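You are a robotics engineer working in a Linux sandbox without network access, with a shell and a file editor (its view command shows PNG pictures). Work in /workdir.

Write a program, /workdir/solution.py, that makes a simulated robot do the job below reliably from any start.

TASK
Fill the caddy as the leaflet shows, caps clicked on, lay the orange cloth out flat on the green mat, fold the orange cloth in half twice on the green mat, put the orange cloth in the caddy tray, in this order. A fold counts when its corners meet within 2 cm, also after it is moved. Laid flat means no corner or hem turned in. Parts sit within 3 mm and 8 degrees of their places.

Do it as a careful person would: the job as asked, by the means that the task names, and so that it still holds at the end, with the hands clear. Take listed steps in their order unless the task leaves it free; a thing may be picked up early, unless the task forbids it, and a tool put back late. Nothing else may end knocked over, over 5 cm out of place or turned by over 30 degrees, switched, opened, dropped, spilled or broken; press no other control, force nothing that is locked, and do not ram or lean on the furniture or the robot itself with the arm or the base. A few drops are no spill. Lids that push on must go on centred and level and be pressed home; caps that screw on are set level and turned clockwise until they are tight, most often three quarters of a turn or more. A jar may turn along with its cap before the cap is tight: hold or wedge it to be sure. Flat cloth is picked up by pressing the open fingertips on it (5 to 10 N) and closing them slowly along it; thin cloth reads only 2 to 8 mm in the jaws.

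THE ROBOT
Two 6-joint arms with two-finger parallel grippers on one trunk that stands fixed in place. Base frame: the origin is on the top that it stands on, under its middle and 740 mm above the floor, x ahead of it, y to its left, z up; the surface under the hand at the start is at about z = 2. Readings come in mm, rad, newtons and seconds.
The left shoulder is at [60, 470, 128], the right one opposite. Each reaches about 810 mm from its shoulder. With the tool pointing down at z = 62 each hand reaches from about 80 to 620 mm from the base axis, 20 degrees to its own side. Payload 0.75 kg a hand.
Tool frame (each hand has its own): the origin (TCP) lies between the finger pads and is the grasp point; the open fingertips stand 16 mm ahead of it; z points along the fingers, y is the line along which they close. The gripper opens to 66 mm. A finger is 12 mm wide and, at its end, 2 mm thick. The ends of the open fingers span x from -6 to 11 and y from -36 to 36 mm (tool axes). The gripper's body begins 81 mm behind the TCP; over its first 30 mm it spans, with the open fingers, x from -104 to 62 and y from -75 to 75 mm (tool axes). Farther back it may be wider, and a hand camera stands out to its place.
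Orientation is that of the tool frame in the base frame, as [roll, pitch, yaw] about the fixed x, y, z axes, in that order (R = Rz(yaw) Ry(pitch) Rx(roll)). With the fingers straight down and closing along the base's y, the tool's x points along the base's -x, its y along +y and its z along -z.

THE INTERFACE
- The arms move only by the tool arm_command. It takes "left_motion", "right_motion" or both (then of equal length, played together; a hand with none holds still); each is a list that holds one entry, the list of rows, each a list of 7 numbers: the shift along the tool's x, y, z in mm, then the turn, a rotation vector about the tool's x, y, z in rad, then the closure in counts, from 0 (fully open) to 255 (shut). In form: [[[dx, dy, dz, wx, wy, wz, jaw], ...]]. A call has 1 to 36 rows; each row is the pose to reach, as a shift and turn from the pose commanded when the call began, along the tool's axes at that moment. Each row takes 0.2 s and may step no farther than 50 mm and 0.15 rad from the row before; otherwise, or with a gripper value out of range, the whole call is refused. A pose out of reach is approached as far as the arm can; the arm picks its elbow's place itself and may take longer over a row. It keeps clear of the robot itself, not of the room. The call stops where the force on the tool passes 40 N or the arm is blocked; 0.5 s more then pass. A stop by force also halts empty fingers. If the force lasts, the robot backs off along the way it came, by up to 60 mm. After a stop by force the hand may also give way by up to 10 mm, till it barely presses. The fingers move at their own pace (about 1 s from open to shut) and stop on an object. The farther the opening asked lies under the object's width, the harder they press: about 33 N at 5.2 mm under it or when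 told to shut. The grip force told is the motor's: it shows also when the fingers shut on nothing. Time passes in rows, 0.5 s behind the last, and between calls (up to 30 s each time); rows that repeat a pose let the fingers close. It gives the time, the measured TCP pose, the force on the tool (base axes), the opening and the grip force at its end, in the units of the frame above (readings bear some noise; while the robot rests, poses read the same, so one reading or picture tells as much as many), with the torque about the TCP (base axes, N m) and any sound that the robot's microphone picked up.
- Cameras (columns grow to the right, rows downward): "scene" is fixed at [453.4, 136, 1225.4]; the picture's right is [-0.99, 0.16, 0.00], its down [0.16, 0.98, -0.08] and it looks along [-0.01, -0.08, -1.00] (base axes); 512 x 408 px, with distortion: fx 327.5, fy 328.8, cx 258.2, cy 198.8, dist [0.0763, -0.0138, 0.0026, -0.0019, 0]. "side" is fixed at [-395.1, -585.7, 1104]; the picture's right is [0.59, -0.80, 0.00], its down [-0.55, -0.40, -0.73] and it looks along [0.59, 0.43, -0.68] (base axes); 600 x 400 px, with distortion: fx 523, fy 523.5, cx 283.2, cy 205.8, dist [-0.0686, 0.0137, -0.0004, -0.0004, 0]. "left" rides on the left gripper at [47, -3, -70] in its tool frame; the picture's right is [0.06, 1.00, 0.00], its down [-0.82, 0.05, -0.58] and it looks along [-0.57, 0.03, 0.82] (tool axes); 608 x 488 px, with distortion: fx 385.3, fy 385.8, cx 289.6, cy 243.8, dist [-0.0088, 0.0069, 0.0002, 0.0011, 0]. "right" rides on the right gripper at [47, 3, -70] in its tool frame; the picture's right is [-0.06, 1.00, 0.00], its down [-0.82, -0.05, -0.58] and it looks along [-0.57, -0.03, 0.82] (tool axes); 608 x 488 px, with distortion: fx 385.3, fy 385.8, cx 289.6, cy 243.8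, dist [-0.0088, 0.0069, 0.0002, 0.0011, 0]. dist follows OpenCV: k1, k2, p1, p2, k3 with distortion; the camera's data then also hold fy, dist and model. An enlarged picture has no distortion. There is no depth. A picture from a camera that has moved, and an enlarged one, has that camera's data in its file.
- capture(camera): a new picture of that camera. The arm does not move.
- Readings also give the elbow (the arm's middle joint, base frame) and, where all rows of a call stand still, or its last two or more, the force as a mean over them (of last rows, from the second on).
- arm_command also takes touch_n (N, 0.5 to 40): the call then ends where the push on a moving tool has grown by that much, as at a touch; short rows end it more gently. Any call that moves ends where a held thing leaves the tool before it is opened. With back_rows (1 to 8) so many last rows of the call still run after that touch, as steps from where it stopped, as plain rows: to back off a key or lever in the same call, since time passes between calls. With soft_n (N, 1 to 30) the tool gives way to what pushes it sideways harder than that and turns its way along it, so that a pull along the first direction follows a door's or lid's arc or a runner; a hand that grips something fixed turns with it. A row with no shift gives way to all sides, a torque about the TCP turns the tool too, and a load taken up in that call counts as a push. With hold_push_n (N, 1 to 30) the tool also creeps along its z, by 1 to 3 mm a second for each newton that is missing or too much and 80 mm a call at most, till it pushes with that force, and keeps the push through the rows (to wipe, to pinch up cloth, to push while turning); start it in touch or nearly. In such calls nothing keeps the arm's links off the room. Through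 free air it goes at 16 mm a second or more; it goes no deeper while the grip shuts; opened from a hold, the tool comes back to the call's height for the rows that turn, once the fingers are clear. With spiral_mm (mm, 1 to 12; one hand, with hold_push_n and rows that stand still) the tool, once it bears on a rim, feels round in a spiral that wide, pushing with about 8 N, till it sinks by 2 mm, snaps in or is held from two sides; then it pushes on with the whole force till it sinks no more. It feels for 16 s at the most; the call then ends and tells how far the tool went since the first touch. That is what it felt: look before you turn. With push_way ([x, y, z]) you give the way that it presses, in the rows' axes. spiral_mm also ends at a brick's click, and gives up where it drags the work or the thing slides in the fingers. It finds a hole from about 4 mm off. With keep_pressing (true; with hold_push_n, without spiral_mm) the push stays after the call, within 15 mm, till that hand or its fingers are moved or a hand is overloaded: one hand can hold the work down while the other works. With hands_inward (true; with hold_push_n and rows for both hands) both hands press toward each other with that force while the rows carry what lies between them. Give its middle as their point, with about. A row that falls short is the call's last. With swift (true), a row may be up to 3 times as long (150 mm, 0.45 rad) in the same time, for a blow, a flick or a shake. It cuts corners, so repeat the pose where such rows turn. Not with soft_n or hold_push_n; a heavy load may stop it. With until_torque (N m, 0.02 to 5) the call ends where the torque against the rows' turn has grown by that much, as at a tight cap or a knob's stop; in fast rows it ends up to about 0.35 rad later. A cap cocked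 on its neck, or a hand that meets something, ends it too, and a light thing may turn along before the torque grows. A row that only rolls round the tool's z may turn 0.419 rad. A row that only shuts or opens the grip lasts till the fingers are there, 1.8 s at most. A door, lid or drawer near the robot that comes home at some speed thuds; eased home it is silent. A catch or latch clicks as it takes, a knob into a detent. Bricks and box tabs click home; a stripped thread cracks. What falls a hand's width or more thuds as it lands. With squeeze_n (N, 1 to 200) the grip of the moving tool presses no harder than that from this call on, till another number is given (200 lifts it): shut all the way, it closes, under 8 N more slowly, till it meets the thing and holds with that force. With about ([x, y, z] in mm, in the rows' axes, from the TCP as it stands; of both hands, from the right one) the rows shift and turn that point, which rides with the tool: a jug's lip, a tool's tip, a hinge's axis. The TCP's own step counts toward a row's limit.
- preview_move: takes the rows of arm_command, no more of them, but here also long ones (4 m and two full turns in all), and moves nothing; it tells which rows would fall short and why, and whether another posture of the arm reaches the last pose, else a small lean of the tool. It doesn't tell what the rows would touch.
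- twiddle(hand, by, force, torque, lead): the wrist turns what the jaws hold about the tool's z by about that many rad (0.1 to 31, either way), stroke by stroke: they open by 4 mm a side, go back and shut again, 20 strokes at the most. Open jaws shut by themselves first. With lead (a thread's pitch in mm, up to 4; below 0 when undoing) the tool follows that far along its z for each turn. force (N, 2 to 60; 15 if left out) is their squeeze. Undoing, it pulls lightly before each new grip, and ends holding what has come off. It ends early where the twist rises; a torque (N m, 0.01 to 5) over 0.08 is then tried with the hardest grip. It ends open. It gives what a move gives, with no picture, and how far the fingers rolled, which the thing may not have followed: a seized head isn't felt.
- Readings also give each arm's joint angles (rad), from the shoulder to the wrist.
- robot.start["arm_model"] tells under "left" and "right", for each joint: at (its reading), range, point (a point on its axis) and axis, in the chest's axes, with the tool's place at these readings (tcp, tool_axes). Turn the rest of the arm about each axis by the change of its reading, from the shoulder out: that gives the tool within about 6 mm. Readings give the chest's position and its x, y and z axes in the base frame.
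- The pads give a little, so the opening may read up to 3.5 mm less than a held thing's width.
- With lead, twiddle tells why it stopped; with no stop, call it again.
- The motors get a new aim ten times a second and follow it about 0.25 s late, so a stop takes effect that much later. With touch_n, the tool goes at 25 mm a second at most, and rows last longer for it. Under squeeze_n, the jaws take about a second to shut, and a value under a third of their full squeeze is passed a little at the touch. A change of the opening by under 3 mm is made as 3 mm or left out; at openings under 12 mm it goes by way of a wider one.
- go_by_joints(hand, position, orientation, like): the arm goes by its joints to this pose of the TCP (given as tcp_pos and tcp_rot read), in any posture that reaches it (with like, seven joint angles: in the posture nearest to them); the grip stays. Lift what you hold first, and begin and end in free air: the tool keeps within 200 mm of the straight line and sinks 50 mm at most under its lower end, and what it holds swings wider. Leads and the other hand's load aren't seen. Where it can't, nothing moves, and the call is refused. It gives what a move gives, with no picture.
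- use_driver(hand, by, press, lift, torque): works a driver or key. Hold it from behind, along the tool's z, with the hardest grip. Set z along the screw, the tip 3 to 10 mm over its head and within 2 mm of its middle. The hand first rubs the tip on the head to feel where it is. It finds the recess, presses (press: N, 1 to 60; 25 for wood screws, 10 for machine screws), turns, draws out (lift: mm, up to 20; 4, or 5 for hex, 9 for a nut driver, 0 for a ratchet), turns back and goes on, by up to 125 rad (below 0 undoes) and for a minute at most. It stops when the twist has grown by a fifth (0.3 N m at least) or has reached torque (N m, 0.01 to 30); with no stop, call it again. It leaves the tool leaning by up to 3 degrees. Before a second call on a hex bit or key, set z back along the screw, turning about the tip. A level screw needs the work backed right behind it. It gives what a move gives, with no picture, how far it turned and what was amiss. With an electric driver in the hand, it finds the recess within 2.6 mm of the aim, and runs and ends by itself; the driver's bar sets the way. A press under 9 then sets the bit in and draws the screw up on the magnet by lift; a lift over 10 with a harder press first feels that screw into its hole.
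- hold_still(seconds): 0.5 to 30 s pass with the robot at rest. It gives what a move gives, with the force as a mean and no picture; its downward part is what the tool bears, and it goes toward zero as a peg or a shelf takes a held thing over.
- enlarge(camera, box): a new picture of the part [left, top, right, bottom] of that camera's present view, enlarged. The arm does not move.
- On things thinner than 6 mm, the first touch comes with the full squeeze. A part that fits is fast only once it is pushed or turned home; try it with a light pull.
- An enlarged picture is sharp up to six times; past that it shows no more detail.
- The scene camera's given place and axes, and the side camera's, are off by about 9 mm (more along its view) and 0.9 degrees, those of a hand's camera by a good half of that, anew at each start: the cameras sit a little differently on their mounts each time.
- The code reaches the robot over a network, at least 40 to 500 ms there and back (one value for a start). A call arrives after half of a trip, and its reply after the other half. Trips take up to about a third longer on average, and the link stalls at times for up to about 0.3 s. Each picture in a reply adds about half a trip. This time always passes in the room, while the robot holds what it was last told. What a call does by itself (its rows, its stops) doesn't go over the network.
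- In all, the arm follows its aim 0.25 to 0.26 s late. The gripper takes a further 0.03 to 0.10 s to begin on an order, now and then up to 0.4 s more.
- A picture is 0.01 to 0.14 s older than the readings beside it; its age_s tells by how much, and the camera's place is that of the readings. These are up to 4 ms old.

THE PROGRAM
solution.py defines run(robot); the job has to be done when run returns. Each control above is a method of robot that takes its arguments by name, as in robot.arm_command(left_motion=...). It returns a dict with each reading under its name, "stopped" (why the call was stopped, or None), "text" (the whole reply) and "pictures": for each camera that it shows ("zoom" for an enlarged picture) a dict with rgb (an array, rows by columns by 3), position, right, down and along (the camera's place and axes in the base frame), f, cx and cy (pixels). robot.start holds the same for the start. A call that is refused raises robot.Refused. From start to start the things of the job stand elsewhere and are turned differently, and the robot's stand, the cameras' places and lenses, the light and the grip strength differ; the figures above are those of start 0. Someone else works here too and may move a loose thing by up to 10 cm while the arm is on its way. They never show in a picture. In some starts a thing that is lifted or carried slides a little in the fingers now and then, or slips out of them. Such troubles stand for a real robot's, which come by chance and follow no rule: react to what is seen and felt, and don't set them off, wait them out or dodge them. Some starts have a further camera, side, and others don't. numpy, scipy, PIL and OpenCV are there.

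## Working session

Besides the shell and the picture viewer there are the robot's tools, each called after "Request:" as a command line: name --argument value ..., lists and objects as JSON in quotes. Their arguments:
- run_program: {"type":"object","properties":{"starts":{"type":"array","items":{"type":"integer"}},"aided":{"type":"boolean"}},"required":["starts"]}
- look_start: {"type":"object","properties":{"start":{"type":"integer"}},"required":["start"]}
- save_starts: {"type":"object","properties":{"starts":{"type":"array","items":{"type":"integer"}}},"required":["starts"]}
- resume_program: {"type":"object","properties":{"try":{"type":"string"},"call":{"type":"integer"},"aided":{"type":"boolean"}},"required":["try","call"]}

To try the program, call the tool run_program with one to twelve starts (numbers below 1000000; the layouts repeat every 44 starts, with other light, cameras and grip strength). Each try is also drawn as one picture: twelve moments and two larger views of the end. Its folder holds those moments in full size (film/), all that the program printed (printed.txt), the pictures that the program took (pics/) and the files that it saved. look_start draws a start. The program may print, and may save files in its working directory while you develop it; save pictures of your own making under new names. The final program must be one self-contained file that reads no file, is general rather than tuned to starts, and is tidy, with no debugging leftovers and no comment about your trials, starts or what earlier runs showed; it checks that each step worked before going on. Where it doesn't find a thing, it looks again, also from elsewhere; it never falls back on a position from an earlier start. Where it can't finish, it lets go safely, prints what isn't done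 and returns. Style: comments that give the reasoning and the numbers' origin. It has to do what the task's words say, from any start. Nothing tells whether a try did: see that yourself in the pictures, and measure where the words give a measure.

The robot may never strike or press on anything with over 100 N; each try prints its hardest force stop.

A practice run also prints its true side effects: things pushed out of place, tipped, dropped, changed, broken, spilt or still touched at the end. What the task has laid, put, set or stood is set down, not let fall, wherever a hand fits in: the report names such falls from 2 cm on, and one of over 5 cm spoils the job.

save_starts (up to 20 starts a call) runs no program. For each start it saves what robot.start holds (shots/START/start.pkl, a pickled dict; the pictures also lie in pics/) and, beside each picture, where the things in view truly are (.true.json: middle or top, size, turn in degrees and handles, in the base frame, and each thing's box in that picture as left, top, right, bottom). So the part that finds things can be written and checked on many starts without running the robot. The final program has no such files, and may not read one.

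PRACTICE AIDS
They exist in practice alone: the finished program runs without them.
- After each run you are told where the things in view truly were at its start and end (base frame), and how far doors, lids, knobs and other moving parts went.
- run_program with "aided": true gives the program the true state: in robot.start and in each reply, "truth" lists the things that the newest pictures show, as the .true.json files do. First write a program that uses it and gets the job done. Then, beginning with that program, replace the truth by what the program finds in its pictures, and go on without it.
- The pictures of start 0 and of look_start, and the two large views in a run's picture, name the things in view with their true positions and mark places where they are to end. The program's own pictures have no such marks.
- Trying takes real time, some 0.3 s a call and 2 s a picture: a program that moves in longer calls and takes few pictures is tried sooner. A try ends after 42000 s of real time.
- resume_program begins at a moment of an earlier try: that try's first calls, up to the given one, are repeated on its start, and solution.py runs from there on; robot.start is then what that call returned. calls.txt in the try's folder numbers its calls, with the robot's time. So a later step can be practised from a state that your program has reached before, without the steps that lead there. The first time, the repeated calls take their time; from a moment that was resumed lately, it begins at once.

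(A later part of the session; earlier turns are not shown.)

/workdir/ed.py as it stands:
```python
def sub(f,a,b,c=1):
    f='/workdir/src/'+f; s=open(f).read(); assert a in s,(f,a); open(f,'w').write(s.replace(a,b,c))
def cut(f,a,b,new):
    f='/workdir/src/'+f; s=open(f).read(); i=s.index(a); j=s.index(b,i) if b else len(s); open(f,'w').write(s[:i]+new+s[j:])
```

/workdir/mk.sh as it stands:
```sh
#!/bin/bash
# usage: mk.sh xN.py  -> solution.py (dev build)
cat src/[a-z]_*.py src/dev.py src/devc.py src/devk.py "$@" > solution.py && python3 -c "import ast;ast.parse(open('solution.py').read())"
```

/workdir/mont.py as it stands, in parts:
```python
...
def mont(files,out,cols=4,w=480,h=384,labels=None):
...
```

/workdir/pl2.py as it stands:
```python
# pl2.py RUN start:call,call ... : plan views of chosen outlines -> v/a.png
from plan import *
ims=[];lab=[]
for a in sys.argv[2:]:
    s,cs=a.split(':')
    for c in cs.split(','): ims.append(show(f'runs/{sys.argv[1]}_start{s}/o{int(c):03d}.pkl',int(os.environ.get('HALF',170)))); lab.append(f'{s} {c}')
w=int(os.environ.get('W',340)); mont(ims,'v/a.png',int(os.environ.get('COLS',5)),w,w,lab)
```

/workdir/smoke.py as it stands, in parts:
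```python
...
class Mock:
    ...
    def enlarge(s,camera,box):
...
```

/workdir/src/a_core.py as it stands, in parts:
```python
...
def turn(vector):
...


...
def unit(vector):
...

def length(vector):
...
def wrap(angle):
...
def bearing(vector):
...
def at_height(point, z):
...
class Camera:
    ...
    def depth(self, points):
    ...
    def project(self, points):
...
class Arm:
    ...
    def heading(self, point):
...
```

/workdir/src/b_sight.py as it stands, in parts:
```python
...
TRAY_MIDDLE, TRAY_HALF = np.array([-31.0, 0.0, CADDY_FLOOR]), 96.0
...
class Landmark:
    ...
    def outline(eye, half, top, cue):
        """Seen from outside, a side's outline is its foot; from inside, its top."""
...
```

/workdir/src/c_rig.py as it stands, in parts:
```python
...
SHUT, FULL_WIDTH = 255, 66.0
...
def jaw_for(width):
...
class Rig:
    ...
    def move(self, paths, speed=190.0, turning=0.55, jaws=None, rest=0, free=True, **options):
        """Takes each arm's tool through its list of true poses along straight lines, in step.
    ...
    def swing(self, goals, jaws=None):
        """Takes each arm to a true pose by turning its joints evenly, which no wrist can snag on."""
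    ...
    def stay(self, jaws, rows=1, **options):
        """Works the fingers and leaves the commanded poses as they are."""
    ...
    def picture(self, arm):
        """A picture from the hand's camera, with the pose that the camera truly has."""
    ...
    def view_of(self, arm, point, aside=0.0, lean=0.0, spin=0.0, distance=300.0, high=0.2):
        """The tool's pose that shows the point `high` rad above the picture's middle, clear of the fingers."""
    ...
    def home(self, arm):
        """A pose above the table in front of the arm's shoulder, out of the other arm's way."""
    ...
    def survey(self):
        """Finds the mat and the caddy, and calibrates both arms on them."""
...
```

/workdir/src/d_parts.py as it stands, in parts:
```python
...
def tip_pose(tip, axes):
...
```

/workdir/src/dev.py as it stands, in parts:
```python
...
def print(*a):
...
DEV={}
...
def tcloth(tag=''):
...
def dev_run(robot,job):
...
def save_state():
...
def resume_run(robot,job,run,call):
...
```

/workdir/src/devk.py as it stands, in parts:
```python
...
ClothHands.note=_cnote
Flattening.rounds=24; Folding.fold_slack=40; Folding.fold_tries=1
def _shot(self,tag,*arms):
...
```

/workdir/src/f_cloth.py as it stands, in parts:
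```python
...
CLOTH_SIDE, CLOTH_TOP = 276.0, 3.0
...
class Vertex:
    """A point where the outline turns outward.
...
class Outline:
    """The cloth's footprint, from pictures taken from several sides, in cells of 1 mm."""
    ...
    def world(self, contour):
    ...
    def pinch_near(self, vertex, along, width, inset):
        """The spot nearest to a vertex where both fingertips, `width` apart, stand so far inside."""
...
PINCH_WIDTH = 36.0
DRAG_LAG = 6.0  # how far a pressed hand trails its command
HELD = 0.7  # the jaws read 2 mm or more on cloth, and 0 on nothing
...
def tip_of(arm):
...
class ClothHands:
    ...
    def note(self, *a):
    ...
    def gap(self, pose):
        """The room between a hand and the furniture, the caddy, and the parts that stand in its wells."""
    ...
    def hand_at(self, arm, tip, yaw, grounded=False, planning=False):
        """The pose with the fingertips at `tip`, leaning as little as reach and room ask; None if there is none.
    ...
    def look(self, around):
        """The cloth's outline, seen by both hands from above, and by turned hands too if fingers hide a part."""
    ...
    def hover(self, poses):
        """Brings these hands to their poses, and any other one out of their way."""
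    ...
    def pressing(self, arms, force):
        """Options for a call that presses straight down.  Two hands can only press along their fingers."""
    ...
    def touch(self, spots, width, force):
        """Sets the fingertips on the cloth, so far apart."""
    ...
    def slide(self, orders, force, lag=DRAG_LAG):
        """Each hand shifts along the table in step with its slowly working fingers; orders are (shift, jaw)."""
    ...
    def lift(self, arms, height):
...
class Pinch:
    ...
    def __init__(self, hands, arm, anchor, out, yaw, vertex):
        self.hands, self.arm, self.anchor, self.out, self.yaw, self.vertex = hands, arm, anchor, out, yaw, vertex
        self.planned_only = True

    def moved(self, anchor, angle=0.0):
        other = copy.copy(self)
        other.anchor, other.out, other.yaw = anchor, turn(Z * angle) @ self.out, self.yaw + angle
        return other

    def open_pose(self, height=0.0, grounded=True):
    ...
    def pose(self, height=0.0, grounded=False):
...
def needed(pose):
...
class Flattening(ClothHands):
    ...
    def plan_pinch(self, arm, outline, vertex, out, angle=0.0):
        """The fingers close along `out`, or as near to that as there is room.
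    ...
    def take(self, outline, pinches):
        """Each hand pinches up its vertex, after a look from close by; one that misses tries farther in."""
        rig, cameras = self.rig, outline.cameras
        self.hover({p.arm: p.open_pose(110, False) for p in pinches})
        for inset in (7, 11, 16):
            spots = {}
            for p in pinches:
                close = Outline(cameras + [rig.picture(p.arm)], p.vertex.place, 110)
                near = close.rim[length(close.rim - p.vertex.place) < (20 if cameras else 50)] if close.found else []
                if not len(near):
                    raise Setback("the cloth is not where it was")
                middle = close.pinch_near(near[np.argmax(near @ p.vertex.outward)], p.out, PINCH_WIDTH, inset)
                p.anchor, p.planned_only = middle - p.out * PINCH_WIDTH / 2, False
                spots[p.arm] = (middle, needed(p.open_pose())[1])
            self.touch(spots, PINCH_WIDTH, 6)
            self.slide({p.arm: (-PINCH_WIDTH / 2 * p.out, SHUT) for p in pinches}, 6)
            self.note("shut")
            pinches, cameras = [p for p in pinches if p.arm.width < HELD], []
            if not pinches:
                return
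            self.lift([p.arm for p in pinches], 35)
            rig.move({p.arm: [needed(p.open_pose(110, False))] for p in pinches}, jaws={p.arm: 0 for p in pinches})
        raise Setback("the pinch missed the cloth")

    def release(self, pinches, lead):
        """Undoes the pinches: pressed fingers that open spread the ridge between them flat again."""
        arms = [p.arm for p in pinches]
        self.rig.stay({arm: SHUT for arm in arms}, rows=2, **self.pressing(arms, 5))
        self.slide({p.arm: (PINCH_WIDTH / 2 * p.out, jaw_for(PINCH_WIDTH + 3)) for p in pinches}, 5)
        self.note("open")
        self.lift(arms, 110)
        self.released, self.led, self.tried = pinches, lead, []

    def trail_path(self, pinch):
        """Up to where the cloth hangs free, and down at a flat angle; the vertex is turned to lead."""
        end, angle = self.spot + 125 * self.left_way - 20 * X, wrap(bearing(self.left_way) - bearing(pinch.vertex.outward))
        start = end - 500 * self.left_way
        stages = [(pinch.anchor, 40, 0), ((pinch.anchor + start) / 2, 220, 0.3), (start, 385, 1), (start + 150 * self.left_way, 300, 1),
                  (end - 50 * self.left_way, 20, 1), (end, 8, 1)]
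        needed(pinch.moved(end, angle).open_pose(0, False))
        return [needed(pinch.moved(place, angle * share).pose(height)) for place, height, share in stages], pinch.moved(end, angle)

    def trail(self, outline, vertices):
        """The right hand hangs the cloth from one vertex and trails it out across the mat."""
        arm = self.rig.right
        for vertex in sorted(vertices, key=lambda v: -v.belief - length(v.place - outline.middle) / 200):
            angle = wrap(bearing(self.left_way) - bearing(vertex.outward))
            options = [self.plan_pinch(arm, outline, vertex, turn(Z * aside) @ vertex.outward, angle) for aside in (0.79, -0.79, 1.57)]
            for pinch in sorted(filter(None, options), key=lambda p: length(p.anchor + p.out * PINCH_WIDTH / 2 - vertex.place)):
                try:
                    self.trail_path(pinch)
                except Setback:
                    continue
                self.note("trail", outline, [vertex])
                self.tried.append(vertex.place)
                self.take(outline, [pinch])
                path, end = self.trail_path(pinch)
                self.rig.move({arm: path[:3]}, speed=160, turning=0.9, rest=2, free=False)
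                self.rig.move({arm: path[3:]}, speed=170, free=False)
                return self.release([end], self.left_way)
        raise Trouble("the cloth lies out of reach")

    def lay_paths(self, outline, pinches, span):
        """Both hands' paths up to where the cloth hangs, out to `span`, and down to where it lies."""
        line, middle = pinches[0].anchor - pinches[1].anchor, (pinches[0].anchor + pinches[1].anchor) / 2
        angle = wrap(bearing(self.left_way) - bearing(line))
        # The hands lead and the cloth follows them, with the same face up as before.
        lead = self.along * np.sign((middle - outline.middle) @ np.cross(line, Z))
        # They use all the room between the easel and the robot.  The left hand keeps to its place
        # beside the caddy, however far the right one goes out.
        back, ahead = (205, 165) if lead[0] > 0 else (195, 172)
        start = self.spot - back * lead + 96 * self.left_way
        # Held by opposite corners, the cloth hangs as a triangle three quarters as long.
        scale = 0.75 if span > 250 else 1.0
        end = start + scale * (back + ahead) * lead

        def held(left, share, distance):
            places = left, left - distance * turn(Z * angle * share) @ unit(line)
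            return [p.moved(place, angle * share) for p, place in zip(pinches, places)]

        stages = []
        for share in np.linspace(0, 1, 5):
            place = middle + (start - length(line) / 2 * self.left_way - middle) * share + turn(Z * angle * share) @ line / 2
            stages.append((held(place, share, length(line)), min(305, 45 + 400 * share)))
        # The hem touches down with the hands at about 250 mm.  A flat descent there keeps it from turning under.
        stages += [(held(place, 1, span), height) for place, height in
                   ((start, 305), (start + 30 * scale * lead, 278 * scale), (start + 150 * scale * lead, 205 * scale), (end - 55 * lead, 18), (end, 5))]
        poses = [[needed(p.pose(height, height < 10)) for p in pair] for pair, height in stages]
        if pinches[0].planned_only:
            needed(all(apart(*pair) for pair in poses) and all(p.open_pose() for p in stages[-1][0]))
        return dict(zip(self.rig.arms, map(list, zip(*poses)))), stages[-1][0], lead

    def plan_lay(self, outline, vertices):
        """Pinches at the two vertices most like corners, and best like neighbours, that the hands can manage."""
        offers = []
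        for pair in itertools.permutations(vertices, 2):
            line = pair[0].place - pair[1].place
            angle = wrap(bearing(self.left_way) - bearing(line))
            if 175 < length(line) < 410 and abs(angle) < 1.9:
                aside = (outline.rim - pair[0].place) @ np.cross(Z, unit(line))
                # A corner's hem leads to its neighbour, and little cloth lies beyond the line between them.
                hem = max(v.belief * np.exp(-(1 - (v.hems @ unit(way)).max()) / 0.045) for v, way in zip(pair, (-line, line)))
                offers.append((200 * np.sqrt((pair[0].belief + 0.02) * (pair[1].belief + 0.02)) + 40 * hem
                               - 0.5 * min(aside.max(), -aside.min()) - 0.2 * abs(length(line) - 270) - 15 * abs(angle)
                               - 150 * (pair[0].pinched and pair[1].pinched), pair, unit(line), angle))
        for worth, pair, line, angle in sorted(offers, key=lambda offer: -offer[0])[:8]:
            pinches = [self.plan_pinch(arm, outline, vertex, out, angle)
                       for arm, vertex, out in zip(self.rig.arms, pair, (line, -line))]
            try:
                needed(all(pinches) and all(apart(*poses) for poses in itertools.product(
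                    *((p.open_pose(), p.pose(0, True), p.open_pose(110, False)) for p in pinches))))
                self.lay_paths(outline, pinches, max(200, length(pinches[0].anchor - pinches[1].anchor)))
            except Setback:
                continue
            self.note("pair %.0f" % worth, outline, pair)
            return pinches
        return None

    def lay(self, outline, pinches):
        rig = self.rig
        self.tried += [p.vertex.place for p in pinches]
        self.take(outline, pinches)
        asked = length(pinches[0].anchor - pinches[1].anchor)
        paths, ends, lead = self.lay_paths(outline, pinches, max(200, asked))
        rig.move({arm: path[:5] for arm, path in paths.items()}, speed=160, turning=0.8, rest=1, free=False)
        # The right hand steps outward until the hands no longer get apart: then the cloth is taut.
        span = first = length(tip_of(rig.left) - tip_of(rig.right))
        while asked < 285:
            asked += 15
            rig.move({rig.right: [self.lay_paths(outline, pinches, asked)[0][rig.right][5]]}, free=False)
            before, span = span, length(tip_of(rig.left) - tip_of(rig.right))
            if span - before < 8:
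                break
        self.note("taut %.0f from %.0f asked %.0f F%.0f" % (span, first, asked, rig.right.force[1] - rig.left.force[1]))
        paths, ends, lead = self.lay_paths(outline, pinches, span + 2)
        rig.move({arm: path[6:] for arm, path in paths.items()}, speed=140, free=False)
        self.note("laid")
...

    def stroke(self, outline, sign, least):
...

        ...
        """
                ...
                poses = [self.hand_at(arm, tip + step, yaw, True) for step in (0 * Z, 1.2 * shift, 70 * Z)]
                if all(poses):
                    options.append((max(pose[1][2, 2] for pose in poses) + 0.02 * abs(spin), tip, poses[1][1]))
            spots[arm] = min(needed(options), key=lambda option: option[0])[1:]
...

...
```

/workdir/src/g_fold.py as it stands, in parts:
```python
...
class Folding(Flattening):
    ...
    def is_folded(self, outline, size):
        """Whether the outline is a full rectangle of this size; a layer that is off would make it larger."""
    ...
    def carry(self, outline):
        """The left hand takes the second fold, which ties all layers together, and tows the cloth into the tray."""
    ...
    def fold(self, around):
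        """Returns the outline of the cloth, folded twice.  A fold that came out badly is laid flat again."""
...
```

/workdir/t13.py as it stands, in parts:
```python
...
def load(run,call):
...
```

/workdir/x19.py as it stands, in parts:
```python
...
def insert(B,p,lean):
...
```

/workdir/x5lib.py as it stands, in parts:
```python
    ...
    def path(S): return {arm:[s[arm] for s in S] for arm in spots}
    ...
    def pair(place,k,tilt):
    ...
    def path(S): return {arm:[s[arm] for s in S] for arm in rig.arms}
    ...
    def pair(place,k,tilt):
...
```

View /workdir/v/a.png

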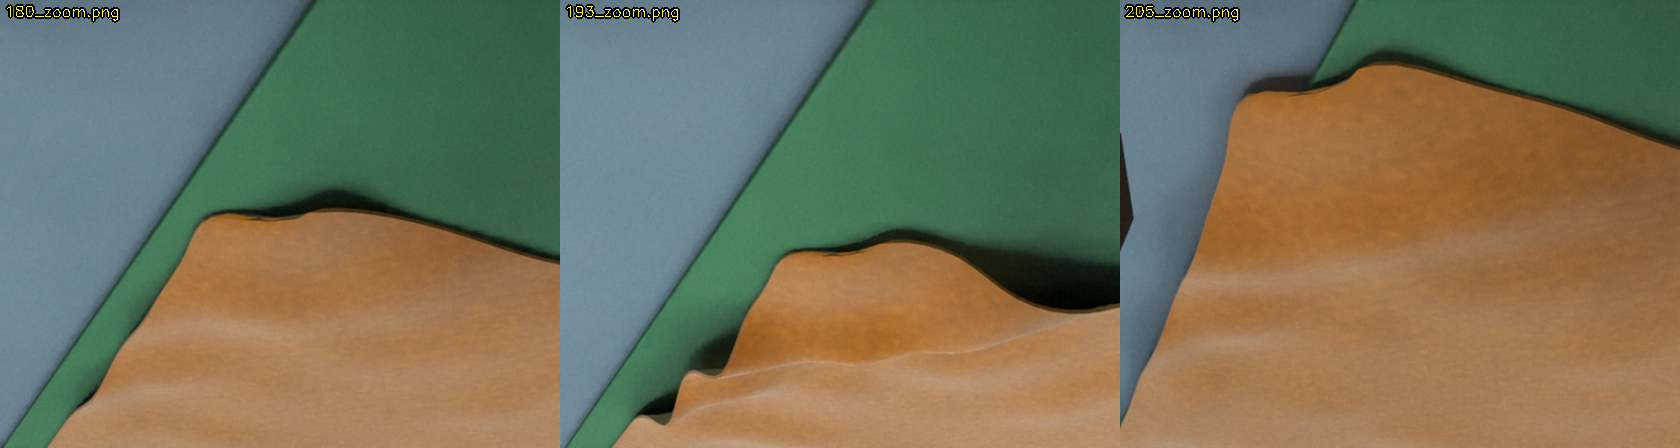

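```bash
cd /workdir
cat > x33.py <<'E'
def peek(w,arm,k,tag):
    rig=w.rig; c=at_height(tcloth()[k],3); pose=rig.view_of(arm,c,0,0.3,0,190,0.1)
    rig.swing({arm:pose},jaws={arm:0}); cam=rig.picture(arm); u=cam.project(c)
    rig.robot.enlarge(camera=arm.name,box=[int(u[0]-125),int(u[1]-100),int(u[0]+125),int(u[1]+100)])
    o=Outline([cam],c,110); C=tcloth(); out=unit(at_height(C[k]-C.mean(0),0)); near=o.rim[length(o.rim-c)<40]; v=near[np.argmax(near@out)]
    V=Vertex(o.rim,v); w.note(tag+' flaw %.1f inside %.0f'%(V.flaw,o.depth(C[k:k+1])[0])); return o,V,o.depth(C[k:k+1])[0]
def repinch(w,arm,o,V,along,inset,lift=45):
    rig=w.rig; mid=o.pinch_near(V.place,along,36,inset); own=arm.heading(mid); yaw=own+wrap(2*(bearing(along)+np.pi/2-own))/2
    axes=w.hand_at(arm,mid,yaw,True)[1]; rig.swing({arm:tip_pose(mid+60*Z,axes)}); w.touch({arm:(mid,axes)},36,6); w.slide({arm:(-18*along,SHUT)},6); w.note('shut')
    t=tip_of(arm); w.lift([arm],lift); rig.move({arm:[tip_pose(at_height(t+10*V.outward,8),axes)]},speed=60,free=False)
    rig.stay({arm:SHUT},rows=2,**w.pressing([arm],5)); w.slide({arm:(18*along,jaw_for(39))},5); w.lift([arm],70)
def job(rig):
    r=rig.robot; r.quiet=True; w=Folding(rig); L=rig.left; w.hover({L:rig.home(L)})
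    o,V,d=peek(w,L,1,'before')
    for name,a,inset in (('diag',0,7),('hemA',.785,7),('hemB',-.785,7),('across',1.57,7),('diag',0,3),('hemA',.785,12),('hemB',-.785,12)):
        C=tcloth(); out=unit(at_height(C[1]-C[3],0)); repinch(w,L,o,V,turn(Z*a)@out,inset); o,V,d=peek(w,L,1,name+str(inset))
def run(robot): resume_run(robot,job,'047_start19',144)
E
./mk.sh x33.py
```

```text
(no output)
```

Request:
resume_program --try "047_start19" --call 144 --aided true

```text
start 19: the program ran to its end; ended at 368 s after 119 calls; force stops 0; side effects: none; picture: runs/049_start19/film.png
truly, at the start (base frame, mm): screen spray middle [699.0, 282.0, 45.0], turned 176.0 degrees; putty pot middle [658.0, 363.0, 22.0], turned -29.0 degrees; red dust brush middle [547.0, 263.0, 39.0], turned -75.0 degrees; yellow swab tube middle [508.0, 252.0, 35.0], turned -173.0 degrees; teal spray cap middle [502.0, 379.0, 13.0], turned 120.0 degrees; purple pot cap middle [485.0, 478.0, 5.0], turned -19.0 degrees; black tube cap middle [686.0, 82.0, 7.0], turned 86.0 degrees; orange cloth middle [356.0, -383.0, 25.0], its own corners [[330.0, -424.0, 1.0], [412.0, -464.0, 1.0], [356.0, -461.0, 21.0], [365.0, -308.0, 1.0]], 20% lying open; green mat top [374.0, -40.0, 2.0], turned -90.0 degrees; caddy tray top [306.0, 280.0, 4.0], turned -90.0 degrees; test charger middle [345.0, 795.0, 19.0], turned -90.0 degrees; yellow mended phone middle [467.0, 755.0, 77.0], turned -90.0 degrees; green mended phone middle [467.0, 675.0, 77.0], turned -90.0 degrees; blue mended phone middle [467.0, 835.0, 77.0], turned -90.0 degrees; charging lead plug middle [282.0, 602.0, 4.0], turned 0.0 degrees; charging lead plug middle [324.0, 602.0, 4.0], turned 0.0 degrees
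truly, at the end (base frame, mm): screen spray middle [699.0, 282.0, 45.0], turned 176.0 degrees; putty pot middle [658.0, 363.0, 22.0], turned -29.0 degrees; red dust brush middle [547.0, 263.0, 39.0], turned -75.0 degrees; yellow swab tube middle [508.0, 252.0, 35.0], turned -173.0 degrees; teal spray cap middle [502.0, 379.0, 13.0], turned 120.0 degrees; purple pot cap middle [485.0, 478.0, 5.0], turned -19.0 degrees; black tube cap middle [686.0, 82.0, 7.0], turned 86.0 degrees; orange cloth middle [304.0, -23.0, 5.0], its own corners [[187.0, -175.0, 1.0], [174.0, 81.0, 1.0], [410.0, 131.0, 3.0], [462.0, -138.0, 3.0]], 95% lying open; green mat top [374.0, -40.0, 2.0], turned -90.0 degrees; caddy tray top [306.0, 280.0, 4.0], turned -90.0 degrees; care caddy middle [337.0, 280.0, 12.0], turned -90.0 degrees; white charging lead middle [225.0, 494.0, 2.0]; white charging lead middle [303.0, 494.0, 2.0]; caddy leaflet middle [647.0, -285.0, 133.0], turned -90.0 degrees; white charging lead middle [381.0, 494.0, 2.0]
```

```bash
cd /workdir; R=$(ls -d runs/*_start19 | tail -1); echo $R; grep -E "^K|Error|Trouble|Setback" $R/out.txt | cut -c1-160; python3 mont.py v/a.png 4 400 320 $(ls $R/pics/*zoom*.png)
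```

```text
runs/049_start19
K #149 t=224 w=18 |before flaw 3.9 inside 4 | [66.0, 65.7] |[[221, -193, 3], [226, 73, 3], [488, 94, 3], [499, -180, 3]] 1.0 8.0
K #156 t=235 w=54 |shut | [1.6, 65.7] |[[221, -192, 3], [247, 48, 2], [484, 95, 3], [497, -178, 3]] 0.97 19.0
K #166 t=246 w=114 |diag7 flaw 3.1 inside -1 | [66.0, 65.7] |[[213, -184, 3], [214, 82, 3], [478, 101, 3], [490, -171, 3]] 1.0 10.0
K #173 t=256 w=151 |shut | [1.9, 65.7] |[[208, -179, 3], [220, 78, 3], [451, 117, 3], [487, -155, 3]] 0.92 20.0
K #183 t=266 w=219 |hemA7 flaw 4.4 inside 7 | [65.5, 65.7] |[[205, -168, 2], [197, 79, 1], [454, 118, 3], [481, -154, 3]] 0.96 18.0
K #189 t=276 w=258 |shut | [5.2, 65.7] |[[205, -169, 2], [201, 49, 1], [449, 120, 3], [481, -154, 3]] 0.92 20.0
K #199 t=288 w=329 |hemB7 flaw 3.9 inside 8 | [65.8, 65.7] |[[205, -173, 2], [190, 76, 1], [448, 119, 3], [481, -154, 3]] 0.97 16.0
K #204 t=295 w=363 |shut | [0.0, 65.7] |[[205, -174, 2], [189, 77, 1], [448, 119, 3], [481, -154, 3]] 0.96 16.0
K #214 t=306 w=414 |across7 flaw 4.0 inside 8 | [65.7, 65.7] |[[205, -174, 2], [191, 75, 1], [449, 119, 3], [481, -154, 3]] 0.97 16.0
K #220 t=315 w=453 |shut | [1.8, 65.7] |[[205, -175, 2], [206, 61, 1], [447, 119, 3], [481, -153, 3]] 0.95 16.0
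K #230 t=326 w=524 |diag3 flaw 4.7 inside 8 | [66.0, 65.7] |[[205, -179, 2], [191, 75, 1], [442, 121, 3], [480, -149, 3]] 0.98 11.0
K #236 t=335 w=570 |shut | [1.6, 65.7] |[[204, -179, 2], [206, 76, 1], [441, 121, 3], [480, -149, 3]] 0.95 21.0
K #246 t=346 w=650 |hemA12 flaw 1.3 inside -1 | [66.0, 65.7] |[[203, -179, 2], [189, 77, 1], [435, 125, 3], [476, -145, 3]] 0.98 13.0
K #252 t=355 w=687 |shut | [2.1, 65.7] |[[202, -179, 1], [187, 40, 1], [417, 129, 3], [476, -141, 3]] 0.91 25.0
K #263 t=367 w=757 |hemB12 flaw 2.3 inside 2 | [65.5, 65.7] |[[195, -175, 1], [182, 81, 1], [418, 130, 3], [470, -139, 3]] 0.95 25.0
```

View /workdir/v/a.png

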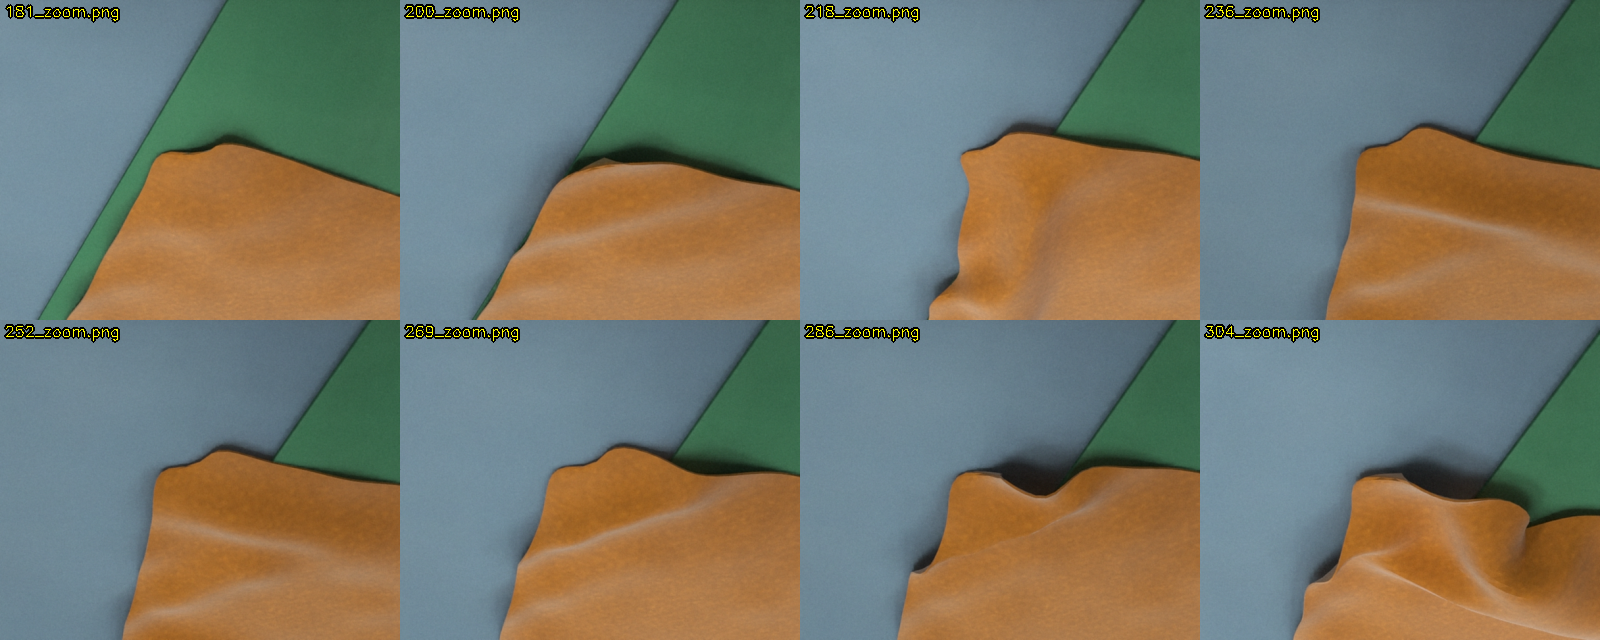

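```bash
cd /workdir && python3 kl.py 047 19 '.' | sed -n 2,12p | cut -c1-170; cat pq.py | head -20; python3 - <<'E'
import pickle,numpy as np
L=pickle.load(open('/workdir/runs/047_start19/log.pkl','rb'))
for i,d in enumerate(L[36:68],37):
    T=d.get('truth') or []; T=T['things'] if isinstance(T,dict) else T
    c=[t for t in T if t['name']=='orange cloth']
    print(i,d['call'][:7],np.round(d.get('right_tcp_pos',[0])).astype(int).tolist(),d.get('right_width',''),np.round(c[0]['own_corners'][1]).astype(int).tolist() if c else '')
E
ls runs/047_start19/pics | grep png | sed -n 14,24p | tr '\n' ' '
```

```text
  #38 square 0.163 sides [ 27. 161.  72. 172.] flaws [1.9 8.  2.5 4.3] off 273 hidden 0 [66.0, 66.0] [[337,-425,1],[419,-465,1],[363,-462,21],[372,-309,1]] 0.257.0
  #38 trail c1:3/0.90 [66.0, 66.0] [[337,-425,1],[419,-465,1],[363,-462,21],[372,-309,1]] 0.257.0
  #46 shut [66.0, 0.0] [[337,-426,1],[414,-472,1],[360,-464,3],[372,-309,1]] 0.257.0
  #54 shut [66.0, 1.6] [[336,-428,8],[409,-464,3],[355,-468,2],[371,-309,1]] 0.1956.0
  #59 open [66.0, 39.8] [[256,-251,14],[356,-96,3],[373,82,4],[420,-184,3]] 0.4828.0
  #67 square 0.447 sides [ 48. 265. 175. 325.] flaws [0.4 0.9 1.4 4.7] off 128 hidden 0 [66.0, 66.0] [[256,-251,13],[356,-96,3],[372,82,4],[420,-184,3]] 0.4828.0
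  #67 pair 227 c2:3/1.00 c3:3/0.90 [66.0, 66.0] [[256,-251,13],[356,-96,3],[372,82,4],[420,-184,3]] 0.4828.0
  #78 shut [1.9, 1.9] [[256,-251,13],[356,-96,3],[380,48,2],[418,-158,3]] 0.4327.0
  #81 taut 201 from 181 asked 212 F13 [1.9, 1.9] [[146,-198,76],[120,41,88],[167,40,292],[168,-168,289]] 0.18317.0
  #82 laid [1.8, 1.9] [[267,-207,3],[276,51,3],[535,48,6],[539,-170,6]] 0.9226.0
  #84 open [38.7, 38.5] [[268,-207,3],[277,51,3],[530,80,3],[543,-197,3]] 0.9810.0
# view logged shots: python3 pq.py RUN_start n,n,... 
from pv import *
ims=[]
for a in sys.argv[1:]:
  run,ns=a.split(':')
  for x in shots(run):
    if str(x['n']) in ns.split(',') and not (x['tag']=='load' and any(y['n']==x['n'] and y['tag']!='load' for y in shots(run))):
        c=cam(x['cam']); P={p.name:p for p in make_parts()}; p=P[x['part']]; im=np.clip(c.rgb[...,::-1]*1.25,0,255).astype(np.uint8).copy()
        if x['tag']=='spot':
            cv=finger_cover(c,x['pose'],x['width'])
            if x['load']: P[x['load']].draw(cv,c,False,(x['pose'][0]+x['pose'][1]@x['hold'][0],x['pose'][1]@x['hold'][1]))
            f=PartFit(c,p,(x['guess'][p.name],Z),np.diag([3,3,.6,.004,.004,0]),cv); im=show(c,p,f,cv,1)
        if x['tag']=='well':
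            for u in c.project(round_edge(Caddy(x['caddy']).well(p.well),WELLS[p.well][2],0,30)[:,:3]): cv2.circle(im,tuple(u.round().astype(int).tolist()),1,(0,255,255),-1)
        im=im[:330,90:520].copy(); cv2.putText(im,f"{run[4:]} {x['n']} {x['tag']}",(5,320),0,.6,(0,255,255),2); ims.append(im)
mont(ims,'v/m.png',min(4,len(ims)),430,330)
37 capture [0]  [412, -464, 1]
38 capture [0]  [412, -464, 1]
39 arm_com [364, -430, 193] 66.0 [412, -464, 1]
40 arm_com [390, -454, 126] 66.0 [412, -464, 1]
41 capture [0]  [412, -464, 1]
42 arm_com [387, -454, 48] 36.0 [412, -465, 1]
43 arm_com [388, -454, 48] 36.0 [412, -465, 1]
44 arm_com [388, -455, 22] 36.0 [408, -469, 2]
45 arm_com [389, -455, 18] 36.4 [408, -470, 1]
46 arm_com [369, -456, 18] 0.0 [407, -471, 1]
47 arm_com [368, -457, 51] 0.0 [402, -473, 1]
48 go_by_j [368, -457, 51] 0.0 [402, -473, 1]
49 arm_com [387, -455, 128] 49.6 [402, -473, 1]
50 capture [0]  [402, -473, 1]
51 arm_com [382, -446, 49] 36.0 [402, -473, 1]
52 arm_com [383, -446, 23] 36.0 [401, -474, 4]
53 arm_com [383, -446, 20] 36.0 [404, -466, 1]
54 arm_com [363, -446, 19] 1.6 [402, -463, 3]
55 arm_com [348, -436, 302] 1.3 [377, -389, 84]
56 arm_com [339, -428, 401] 1.3 [272, -414, 182]
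57 arm_com [336, 66, 21] 1.3 [348, -97, 3]
58 arm_com [338, 69, 20] 1.3 [348, -95, 3]
59 arm_com [324, 83, 21] 39.8 [348, -95, 3]
60 arm_com [320, 83, 114] 39.4 [348, -95, 3]
61 go_by_j [319, 82, 115] 39.4 [348, -95, 3]
62 arm_com [259, -182, 352] 66.0 [348, -95, 3]
63 capture [0]  [348, -95, 3]
64 capture [0]  [348, -95, 3]
65 arm_com [182, -113, 338] 66.0 [348, -95, 3]
66 capture [0]  [348, -95, 3]
67 capture [0]  [348, -95, 3]
68 arm_com [297, -384, 284] 66.0 [348, -95, 3]
029_right.png 032_right.png 034_right.png 037_right.png 039_right.png 042_right.png 046_left.png 047_right.png 051_right.png 062_right.png 079_left.png 
```

```bash
cd /workdir && python3 - <<'E'
import cv2,numpy as np
from mont import mont
ims=[cv2.imread(f'runs/047_start19/pics/{n}_right.png') for n in ('051','062')]
mont(ims,'v/a.png',2,608,488)
E
```

```text
(no output)
```

View /workdir/v/a.png

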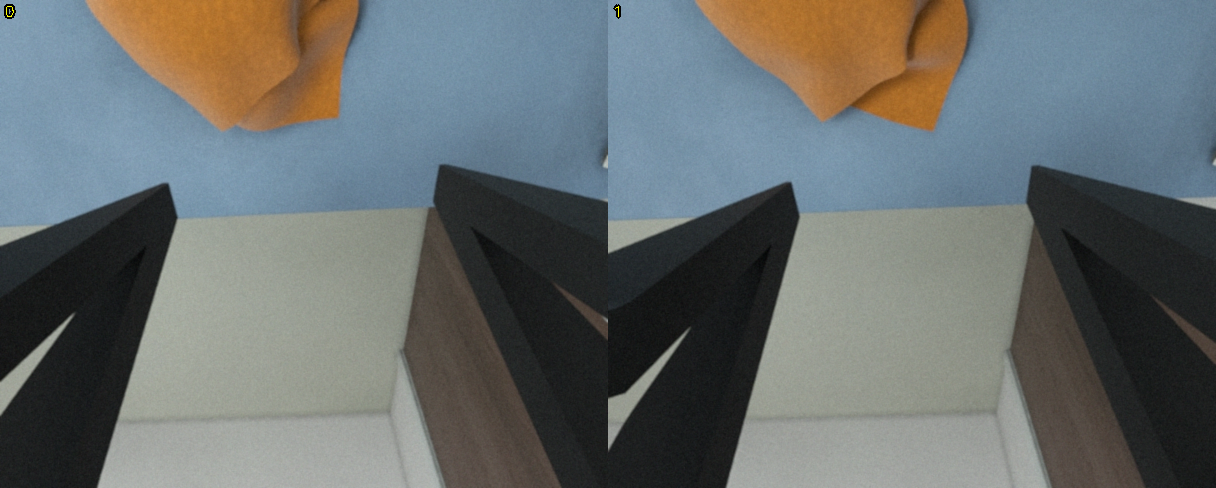

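```bash
cd /workdir && W=300 COLS=6 python3 pl2.py 047 22:57,87,105,309,351,417 19:299,351,377,445,470,486; python3 kl.py 047 22 'taut|laid|shut|pair' | sed -n 8,24p | cut -c1-150
```

```text
  #97 shut [1.8, 1.8] [[373,-109,3],[203,80,3],[274,-93,3],[198,-229,3]] 0.622.0
  #105 pair 53 c1:9/0.38 c0:5/0.24 [65.8, 65.8] [[375,-109,3],[203,80,3],[274,-93,3],[189,-240,1]] 0.6221.0
  #116 shut [2.2, 1.8] [[360,-88,2],[215,62,4],[274,-93,3],[188,-240,1]] 0.5832.0
  #119 taut 191 from 173 asked 201 F13 [2.6, 1.8] [[165,-163,292],[153,44,290],[171,82,109],[134,-158,78]] 0.18320.0
  #120 laid [2.1, 1.8] [[536,-160,7],[526,51,3],[360,72,3],[282,-153,18]] 0.7637.0
  #135 pair 152 c3:50/0.70 c0:3/0.89 [65.9, 65.9] [[542,-186,3],[529,58,3],[360,73,3],[283,-152,18]] 0.8336.0
  #147 shut [1.8, 1.8] [[517,-164,2],[529,58,3],[353,72,3],[300,-152,22]] 0.7834.0
  #151 taut 198 from 179 asked 211 F-10 [1.8, 1.8] [[542,-152,286],[574,-141,78],[537,43,113],[553,46,276]] 0.17320.0
  #152 laid [1.8, 1.8] [[178,-162,11],[434,-165,3],[390,85,3],[178,49,3]] 0.830.0
  #230 pair 208 c2:2/0.89 c1:3/0.88 [65.9, 65.9] [[219,-186,3],[491,-183,3],[476,85,3],[230,85,16]] 0.9224.0
  #242 shut [1.9, 1.8] [[226,-187,3],[495,-153,3],[487,48,3],[238,85,14]] 0.8325.0
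  #246 taut 206 from 173 asked 221 F24 [1.9, 1.9] [[130,-206,75],[165,-178,291],[163,32,286],[158,55,81]] 0.15316.0
  #247 laid [1.9, 1.8] [[269,-203,4],[534,-175,4],[535,46,5],[285,68,11]] 0.8723.0
  #325 pair 203 c3:8/0.69 c0:3/0.99 [65.6, 65.9] [[221,-187,4],[494,-188,3],[503,76,3],[236,86,11]] 0.9712.0
  #336 shut [3.8, 1.8] [[224,-154,2],[490,-191,3],[499,79,3],[235,54,3]] 0.8919.0
  #339 taut 200 from 184 asked 215 F-6 [1.8, 1.8] [[546,-155,291],[555,-196,87],[550,58,86],[554,32,282]] 0.14323.0
  #340 laid [1.8, 1.8] [[182,-172,1],[455,-187,3],[446,48,3],[179,52,1]] 0.8526.0
```

View /workdir/v/a.png

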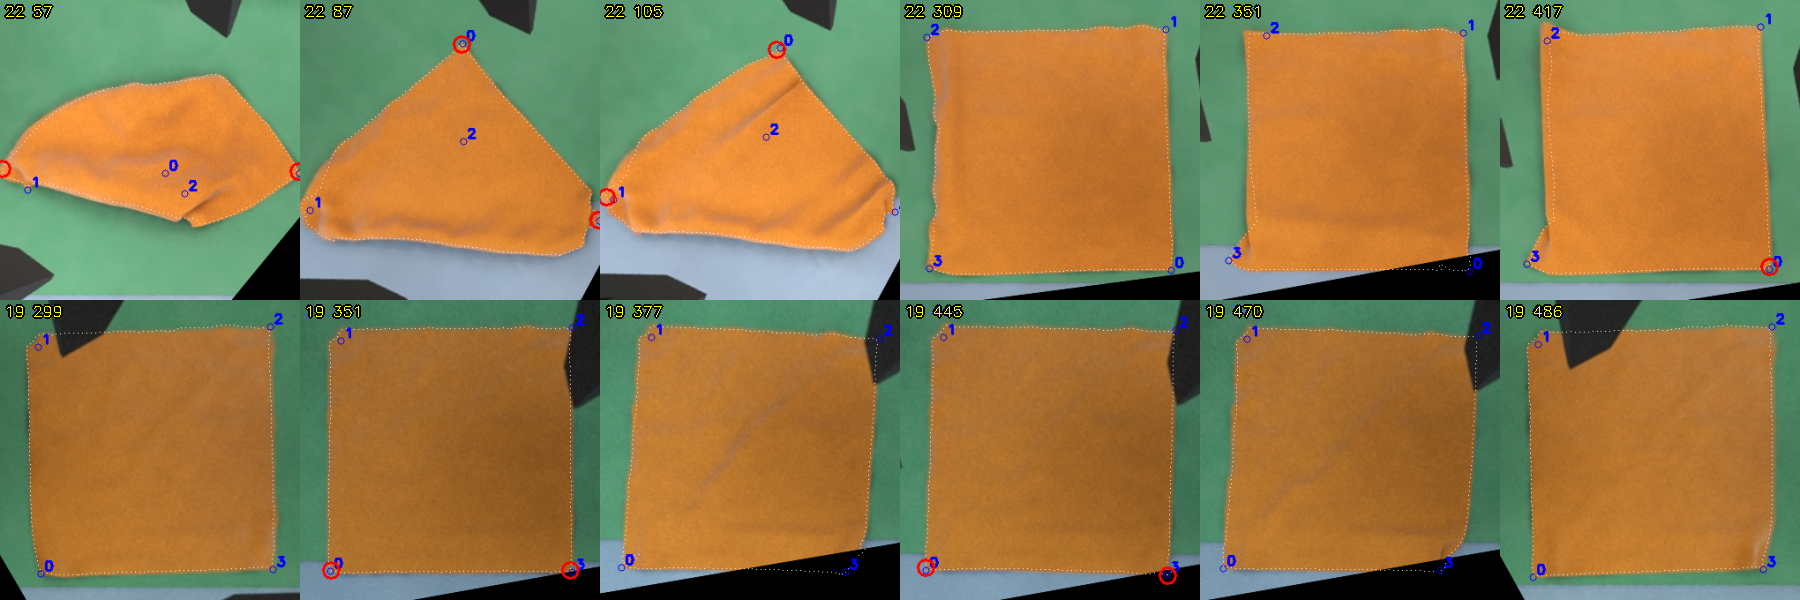

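```bash
cd /workdir
python3 - <<'E'
import sys; sys.path.insert(0,'/workdir')
from ed import *
sub('f_cloth.py','''        self.planned_only = True

    def moved(self, anchor, angle=0.0):
        other = copy.copy(self)
        other.anchor, other.out, other.yaw = anchor, turn(Z * angle) @ self.out, self.yaw + angle
''','''        self.beyond, self.planned_only = vertex.place - anchor, True

    def moved(self, anchor, angle=0.0):
        other = copy.copy(self)
        other.anchor, other.yaw = anchor, self.yaw + angle
        other.out, other.beyond = turn(Z * angle) @ self.out, turn(Z * angle) @ self.beyond
''')
sub('f_cloth.py','''                middle = close.pinch_near(near[np.argmax(near @ p.vertex.outward)], p.out, PINCH_WIDTH, inset)
                p.anchor, p.planned_only = middle - p.out * PINCH_WIDTH / 2, False
''','''                vertex = near[np.argmax(near @ p.vertex.outward)]
                middle = close.pinch_near(vertex, p.out, PINCH_WIDTH, inset)
                p.anchor = middle - p.out * PINCH_WIDTH / 2
                p.beyond, p.planned_only = vertex - p.anchor, False
''')
cut('f_cloth.py','    def release(self','    def trail(self','''    def release(self, pinches, lead):
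        """Sets the pinches down and undoes them: pressed fingers that open spread the ridge flat again.

        They come down moving inward, which brushes the tip that hangs out of them outward.
        """
        arms = [p.arm for p in pinches]
        self.rig.move({p.arm: [needed(p.moved(p.anchor - SWEEP * p.out).pose(4, True))] for p in pinches}, speed=40, free=False)
        self.rig.stay({arm: SHUT for arm in arms}, rows=2, **self.pressing(arms, 4))
        self.slide({p.arm: ((PINCH_WIDTH / 2 + SWEEP) * p.out, jaw_for(PINCH_WIDTH + 3)) for p in pinches}, 4)
        self.note("open")
        self.lift(arms, 110)
        self.released, self.led, self.tried = pinches, lead, []

    def trail_path(self, pinch):
        """Up to where the cloth hangs free, and down at a flat angle; the vertex is turned to lead."""
        end, angle = self.spot + 105 * self.left_way - 40 * X, wrap(bearing(self.left_way) - bearing(pinch.vertex.outward))
        start = end - 490 * self.left_way
        stages = [(pinch.anchor, 40, 0), ((pinch.anchor + start) / 2, 220, 0.3), (start, 385, 1), (start + 150 * self.left_way, 300, 1),
                  (end - 50 * self.left_way, 30, 1), (end, 24, 1)]
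        needed(pinch.moved(end, angle).open_pose() and pinch.moved(end, angle).open_pose(110, False))
        return [needed(pinch.moved(place, angle * share).pose(height)) for place, height, share in stages], pinch.moved(end, angle)

''')
sub('f_cloth.py','''            options = [self.plan_pinch(arm, outline, vertex, turn(Z * aside) @ vertex.outward, angle) for aside in (0.79, -0.79, 1.57)]
            for pinch in sorted(filter(None, options), key=lambda p: length(p.anchor + p.out * PINCH_WIDTH / 2 - vertex.place)):
''','''            for pinch in filter(None, (self.plan_pinch(arm, outline, vertex, turn(Z * aside) @ vertex.outward, angle)
                                       for aside in (0, 0.79, -0.79, 1.57))):
''')
cut('f_cloth.py','''        # They use all the room between''','''        def held(left''','''        left, right = (turn(Z * angle) @ p.beyond for p in pinches)
        # Held by opposite corners, the cloth hangs as a triangle three quarters as long.
        scale = 0.75 if span + (left - right) @ self.left_way > 330 else 1.0
        # The hands use all the room between the easel and the robot.  The left one keeps to its
        # place beside the caddy, however far the right one goes out.
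        start = self.spot - 200 * lead + (CLOTH_SIDE / 2 - left @ self.left_way) * self.left_way
        end = start + (scale * 372 - max(0, (left + right) @ lead / 2)) * lead

''')
cut('f_cloth.py','''        stages += [(held(place, 1, span), height) for''','''        if pinches[0].planned_only:''','''        stages += [(held(place, 1, span), height) for place, height in
                   ((start, 305), (start + 30 * scale * lead, 268 * scale), (start + 140 * scale * lead, 195 * scale), (end - 45 * lead, 30), (end, 24))]
        poses = [[needed(p.pose(height)) for p in pair] for pair, height in stages]
''')
sub('f_cloth.py','''            pinches = [self.plan_pinch(arm, outline, vertex, out, angle)
                       for arm, vertex, out in zip(self.rig.arms, pair, (line, -line))]''','''            across = np.cross(Z, line) * np.sign((pair[0].place - outline.middle) @ np.cross(Z, line))
            pinches = [self.plan_pinch(arm, outline, vertex, across if self.variant and across @ vertex.outward > 0.45 else vertex.outward, angle)
                       for arm, vertex in zip(self.rig.arms, pair)]''')
sub('f_cloth.py','self.lay_paths(outline, pinches, max(200, length(pinches[0].anchor - pinches[1].anchor)))','self.lay_paths(outline, pinches, max(195, length(pinches[0].anchor - pinches[1].anchor)))')
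sub('f_cloth.py','self.lay_paths(outline, pinches, max(200, asked))','self.lay_paths(outline, pinches, max(195, asked))')
sub('f_cloth.py','while asked < 285:','while asked < 295:')
sub('f_cloth.py','DRAG_LAG = 6.0 ','SWEEP = 12.0\nDRAG_LAG = 6.0 ')
sub('f_cloth.py','''                if all(poses):
                    options.append(''','''                if all(poses) and self.gap(tip_pose(tip, poses[1][1])) > 5:
                    options.append(''')
sub('devk.py','Flattening.rounds=24;','Flattening.rounds=20; Flattening.variant=int(__import__("os").environ.get("VAR",0));')
E
cat > x30.py <<'E'
def job(rig):
    r=rig.robot; r.quiet=True; DEV['shots']=0; rig.survey(); save_state(); rig.caddy.empty=set(); w=Folding(rig)
    w.variant=int(abs(r.start['right_tcp_pos'][0])*10)%2; print('VARIANT',w.variant)
    o=w.fold(rig.mat.world([0,-330,0])); w.carry(o); o=w.look(rig.caddy.world(TRAY_MIDDLE)); w.is_folded(o,138); w.note('end',o)
def run(robot): dev_run(robot,job)
E
./mk.sh x30.py; for v in 0 1; do (VAR=$v python3 dry4.py 2>&1 | grep -v "fold1\|stroke" | cut -c1-200 | head -24 > /tmp/d$v.txt;  VAR=$v python3 dry4.py rims 2>&1 | cut -c1-200 > /tmp/rims$v.txt) & done; wait; for v in 0 1; do cat /tmp/d$v.txt; grep -c trail /tmp/rims$v.txt; grep -B1 -E "WARN|HANDS|TROUBLE|Error" /tmp/rims$v.txt | head -24; done
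```

```text
-40 0 0
-40 18 0.12
-40 -18 -0.12
-90 0 0
-90 18 0.12
-90 -18 -0.12
-140 0 0
-140 18 0.12
-140 -18 -0.12
20
-40 0 0
-40 18 0.12
-40 -18 -0.12
-90 0 0
-90 18 0.12
-90 -18 -0.12
-140 0 0
-140 18 0.12
-140 -18 -0.12
16
013:5/o097 60 pair 31 c2:26/0.00 c1:3/0.99 
  HANDS shut 14
```

```bash
cd /workdir && python3 - <<'E'
import pickle
print([(s,int(abs(pickle.load(open(f'shots/{s}/start.pkl','rb'))['right_tcp_pos'][0])*10)%2) for s in (1,2,3,4,5,6,7,8,9,10,11,12,13,14,15,19,22,26,33,35,38)])
E
```

```text
[(1, 0), (2, 1), (3, 1), (4, 0), (5, 1), (6, 0), (7, 0), (8, 1), (9, 0), (10, 1), (11, 1), (12, 1), (13, 0), (14, 1), (15, 0), (19, 1), (22, 0), (26, 0), (33, 0), (35, 1), (38, 1)]
```

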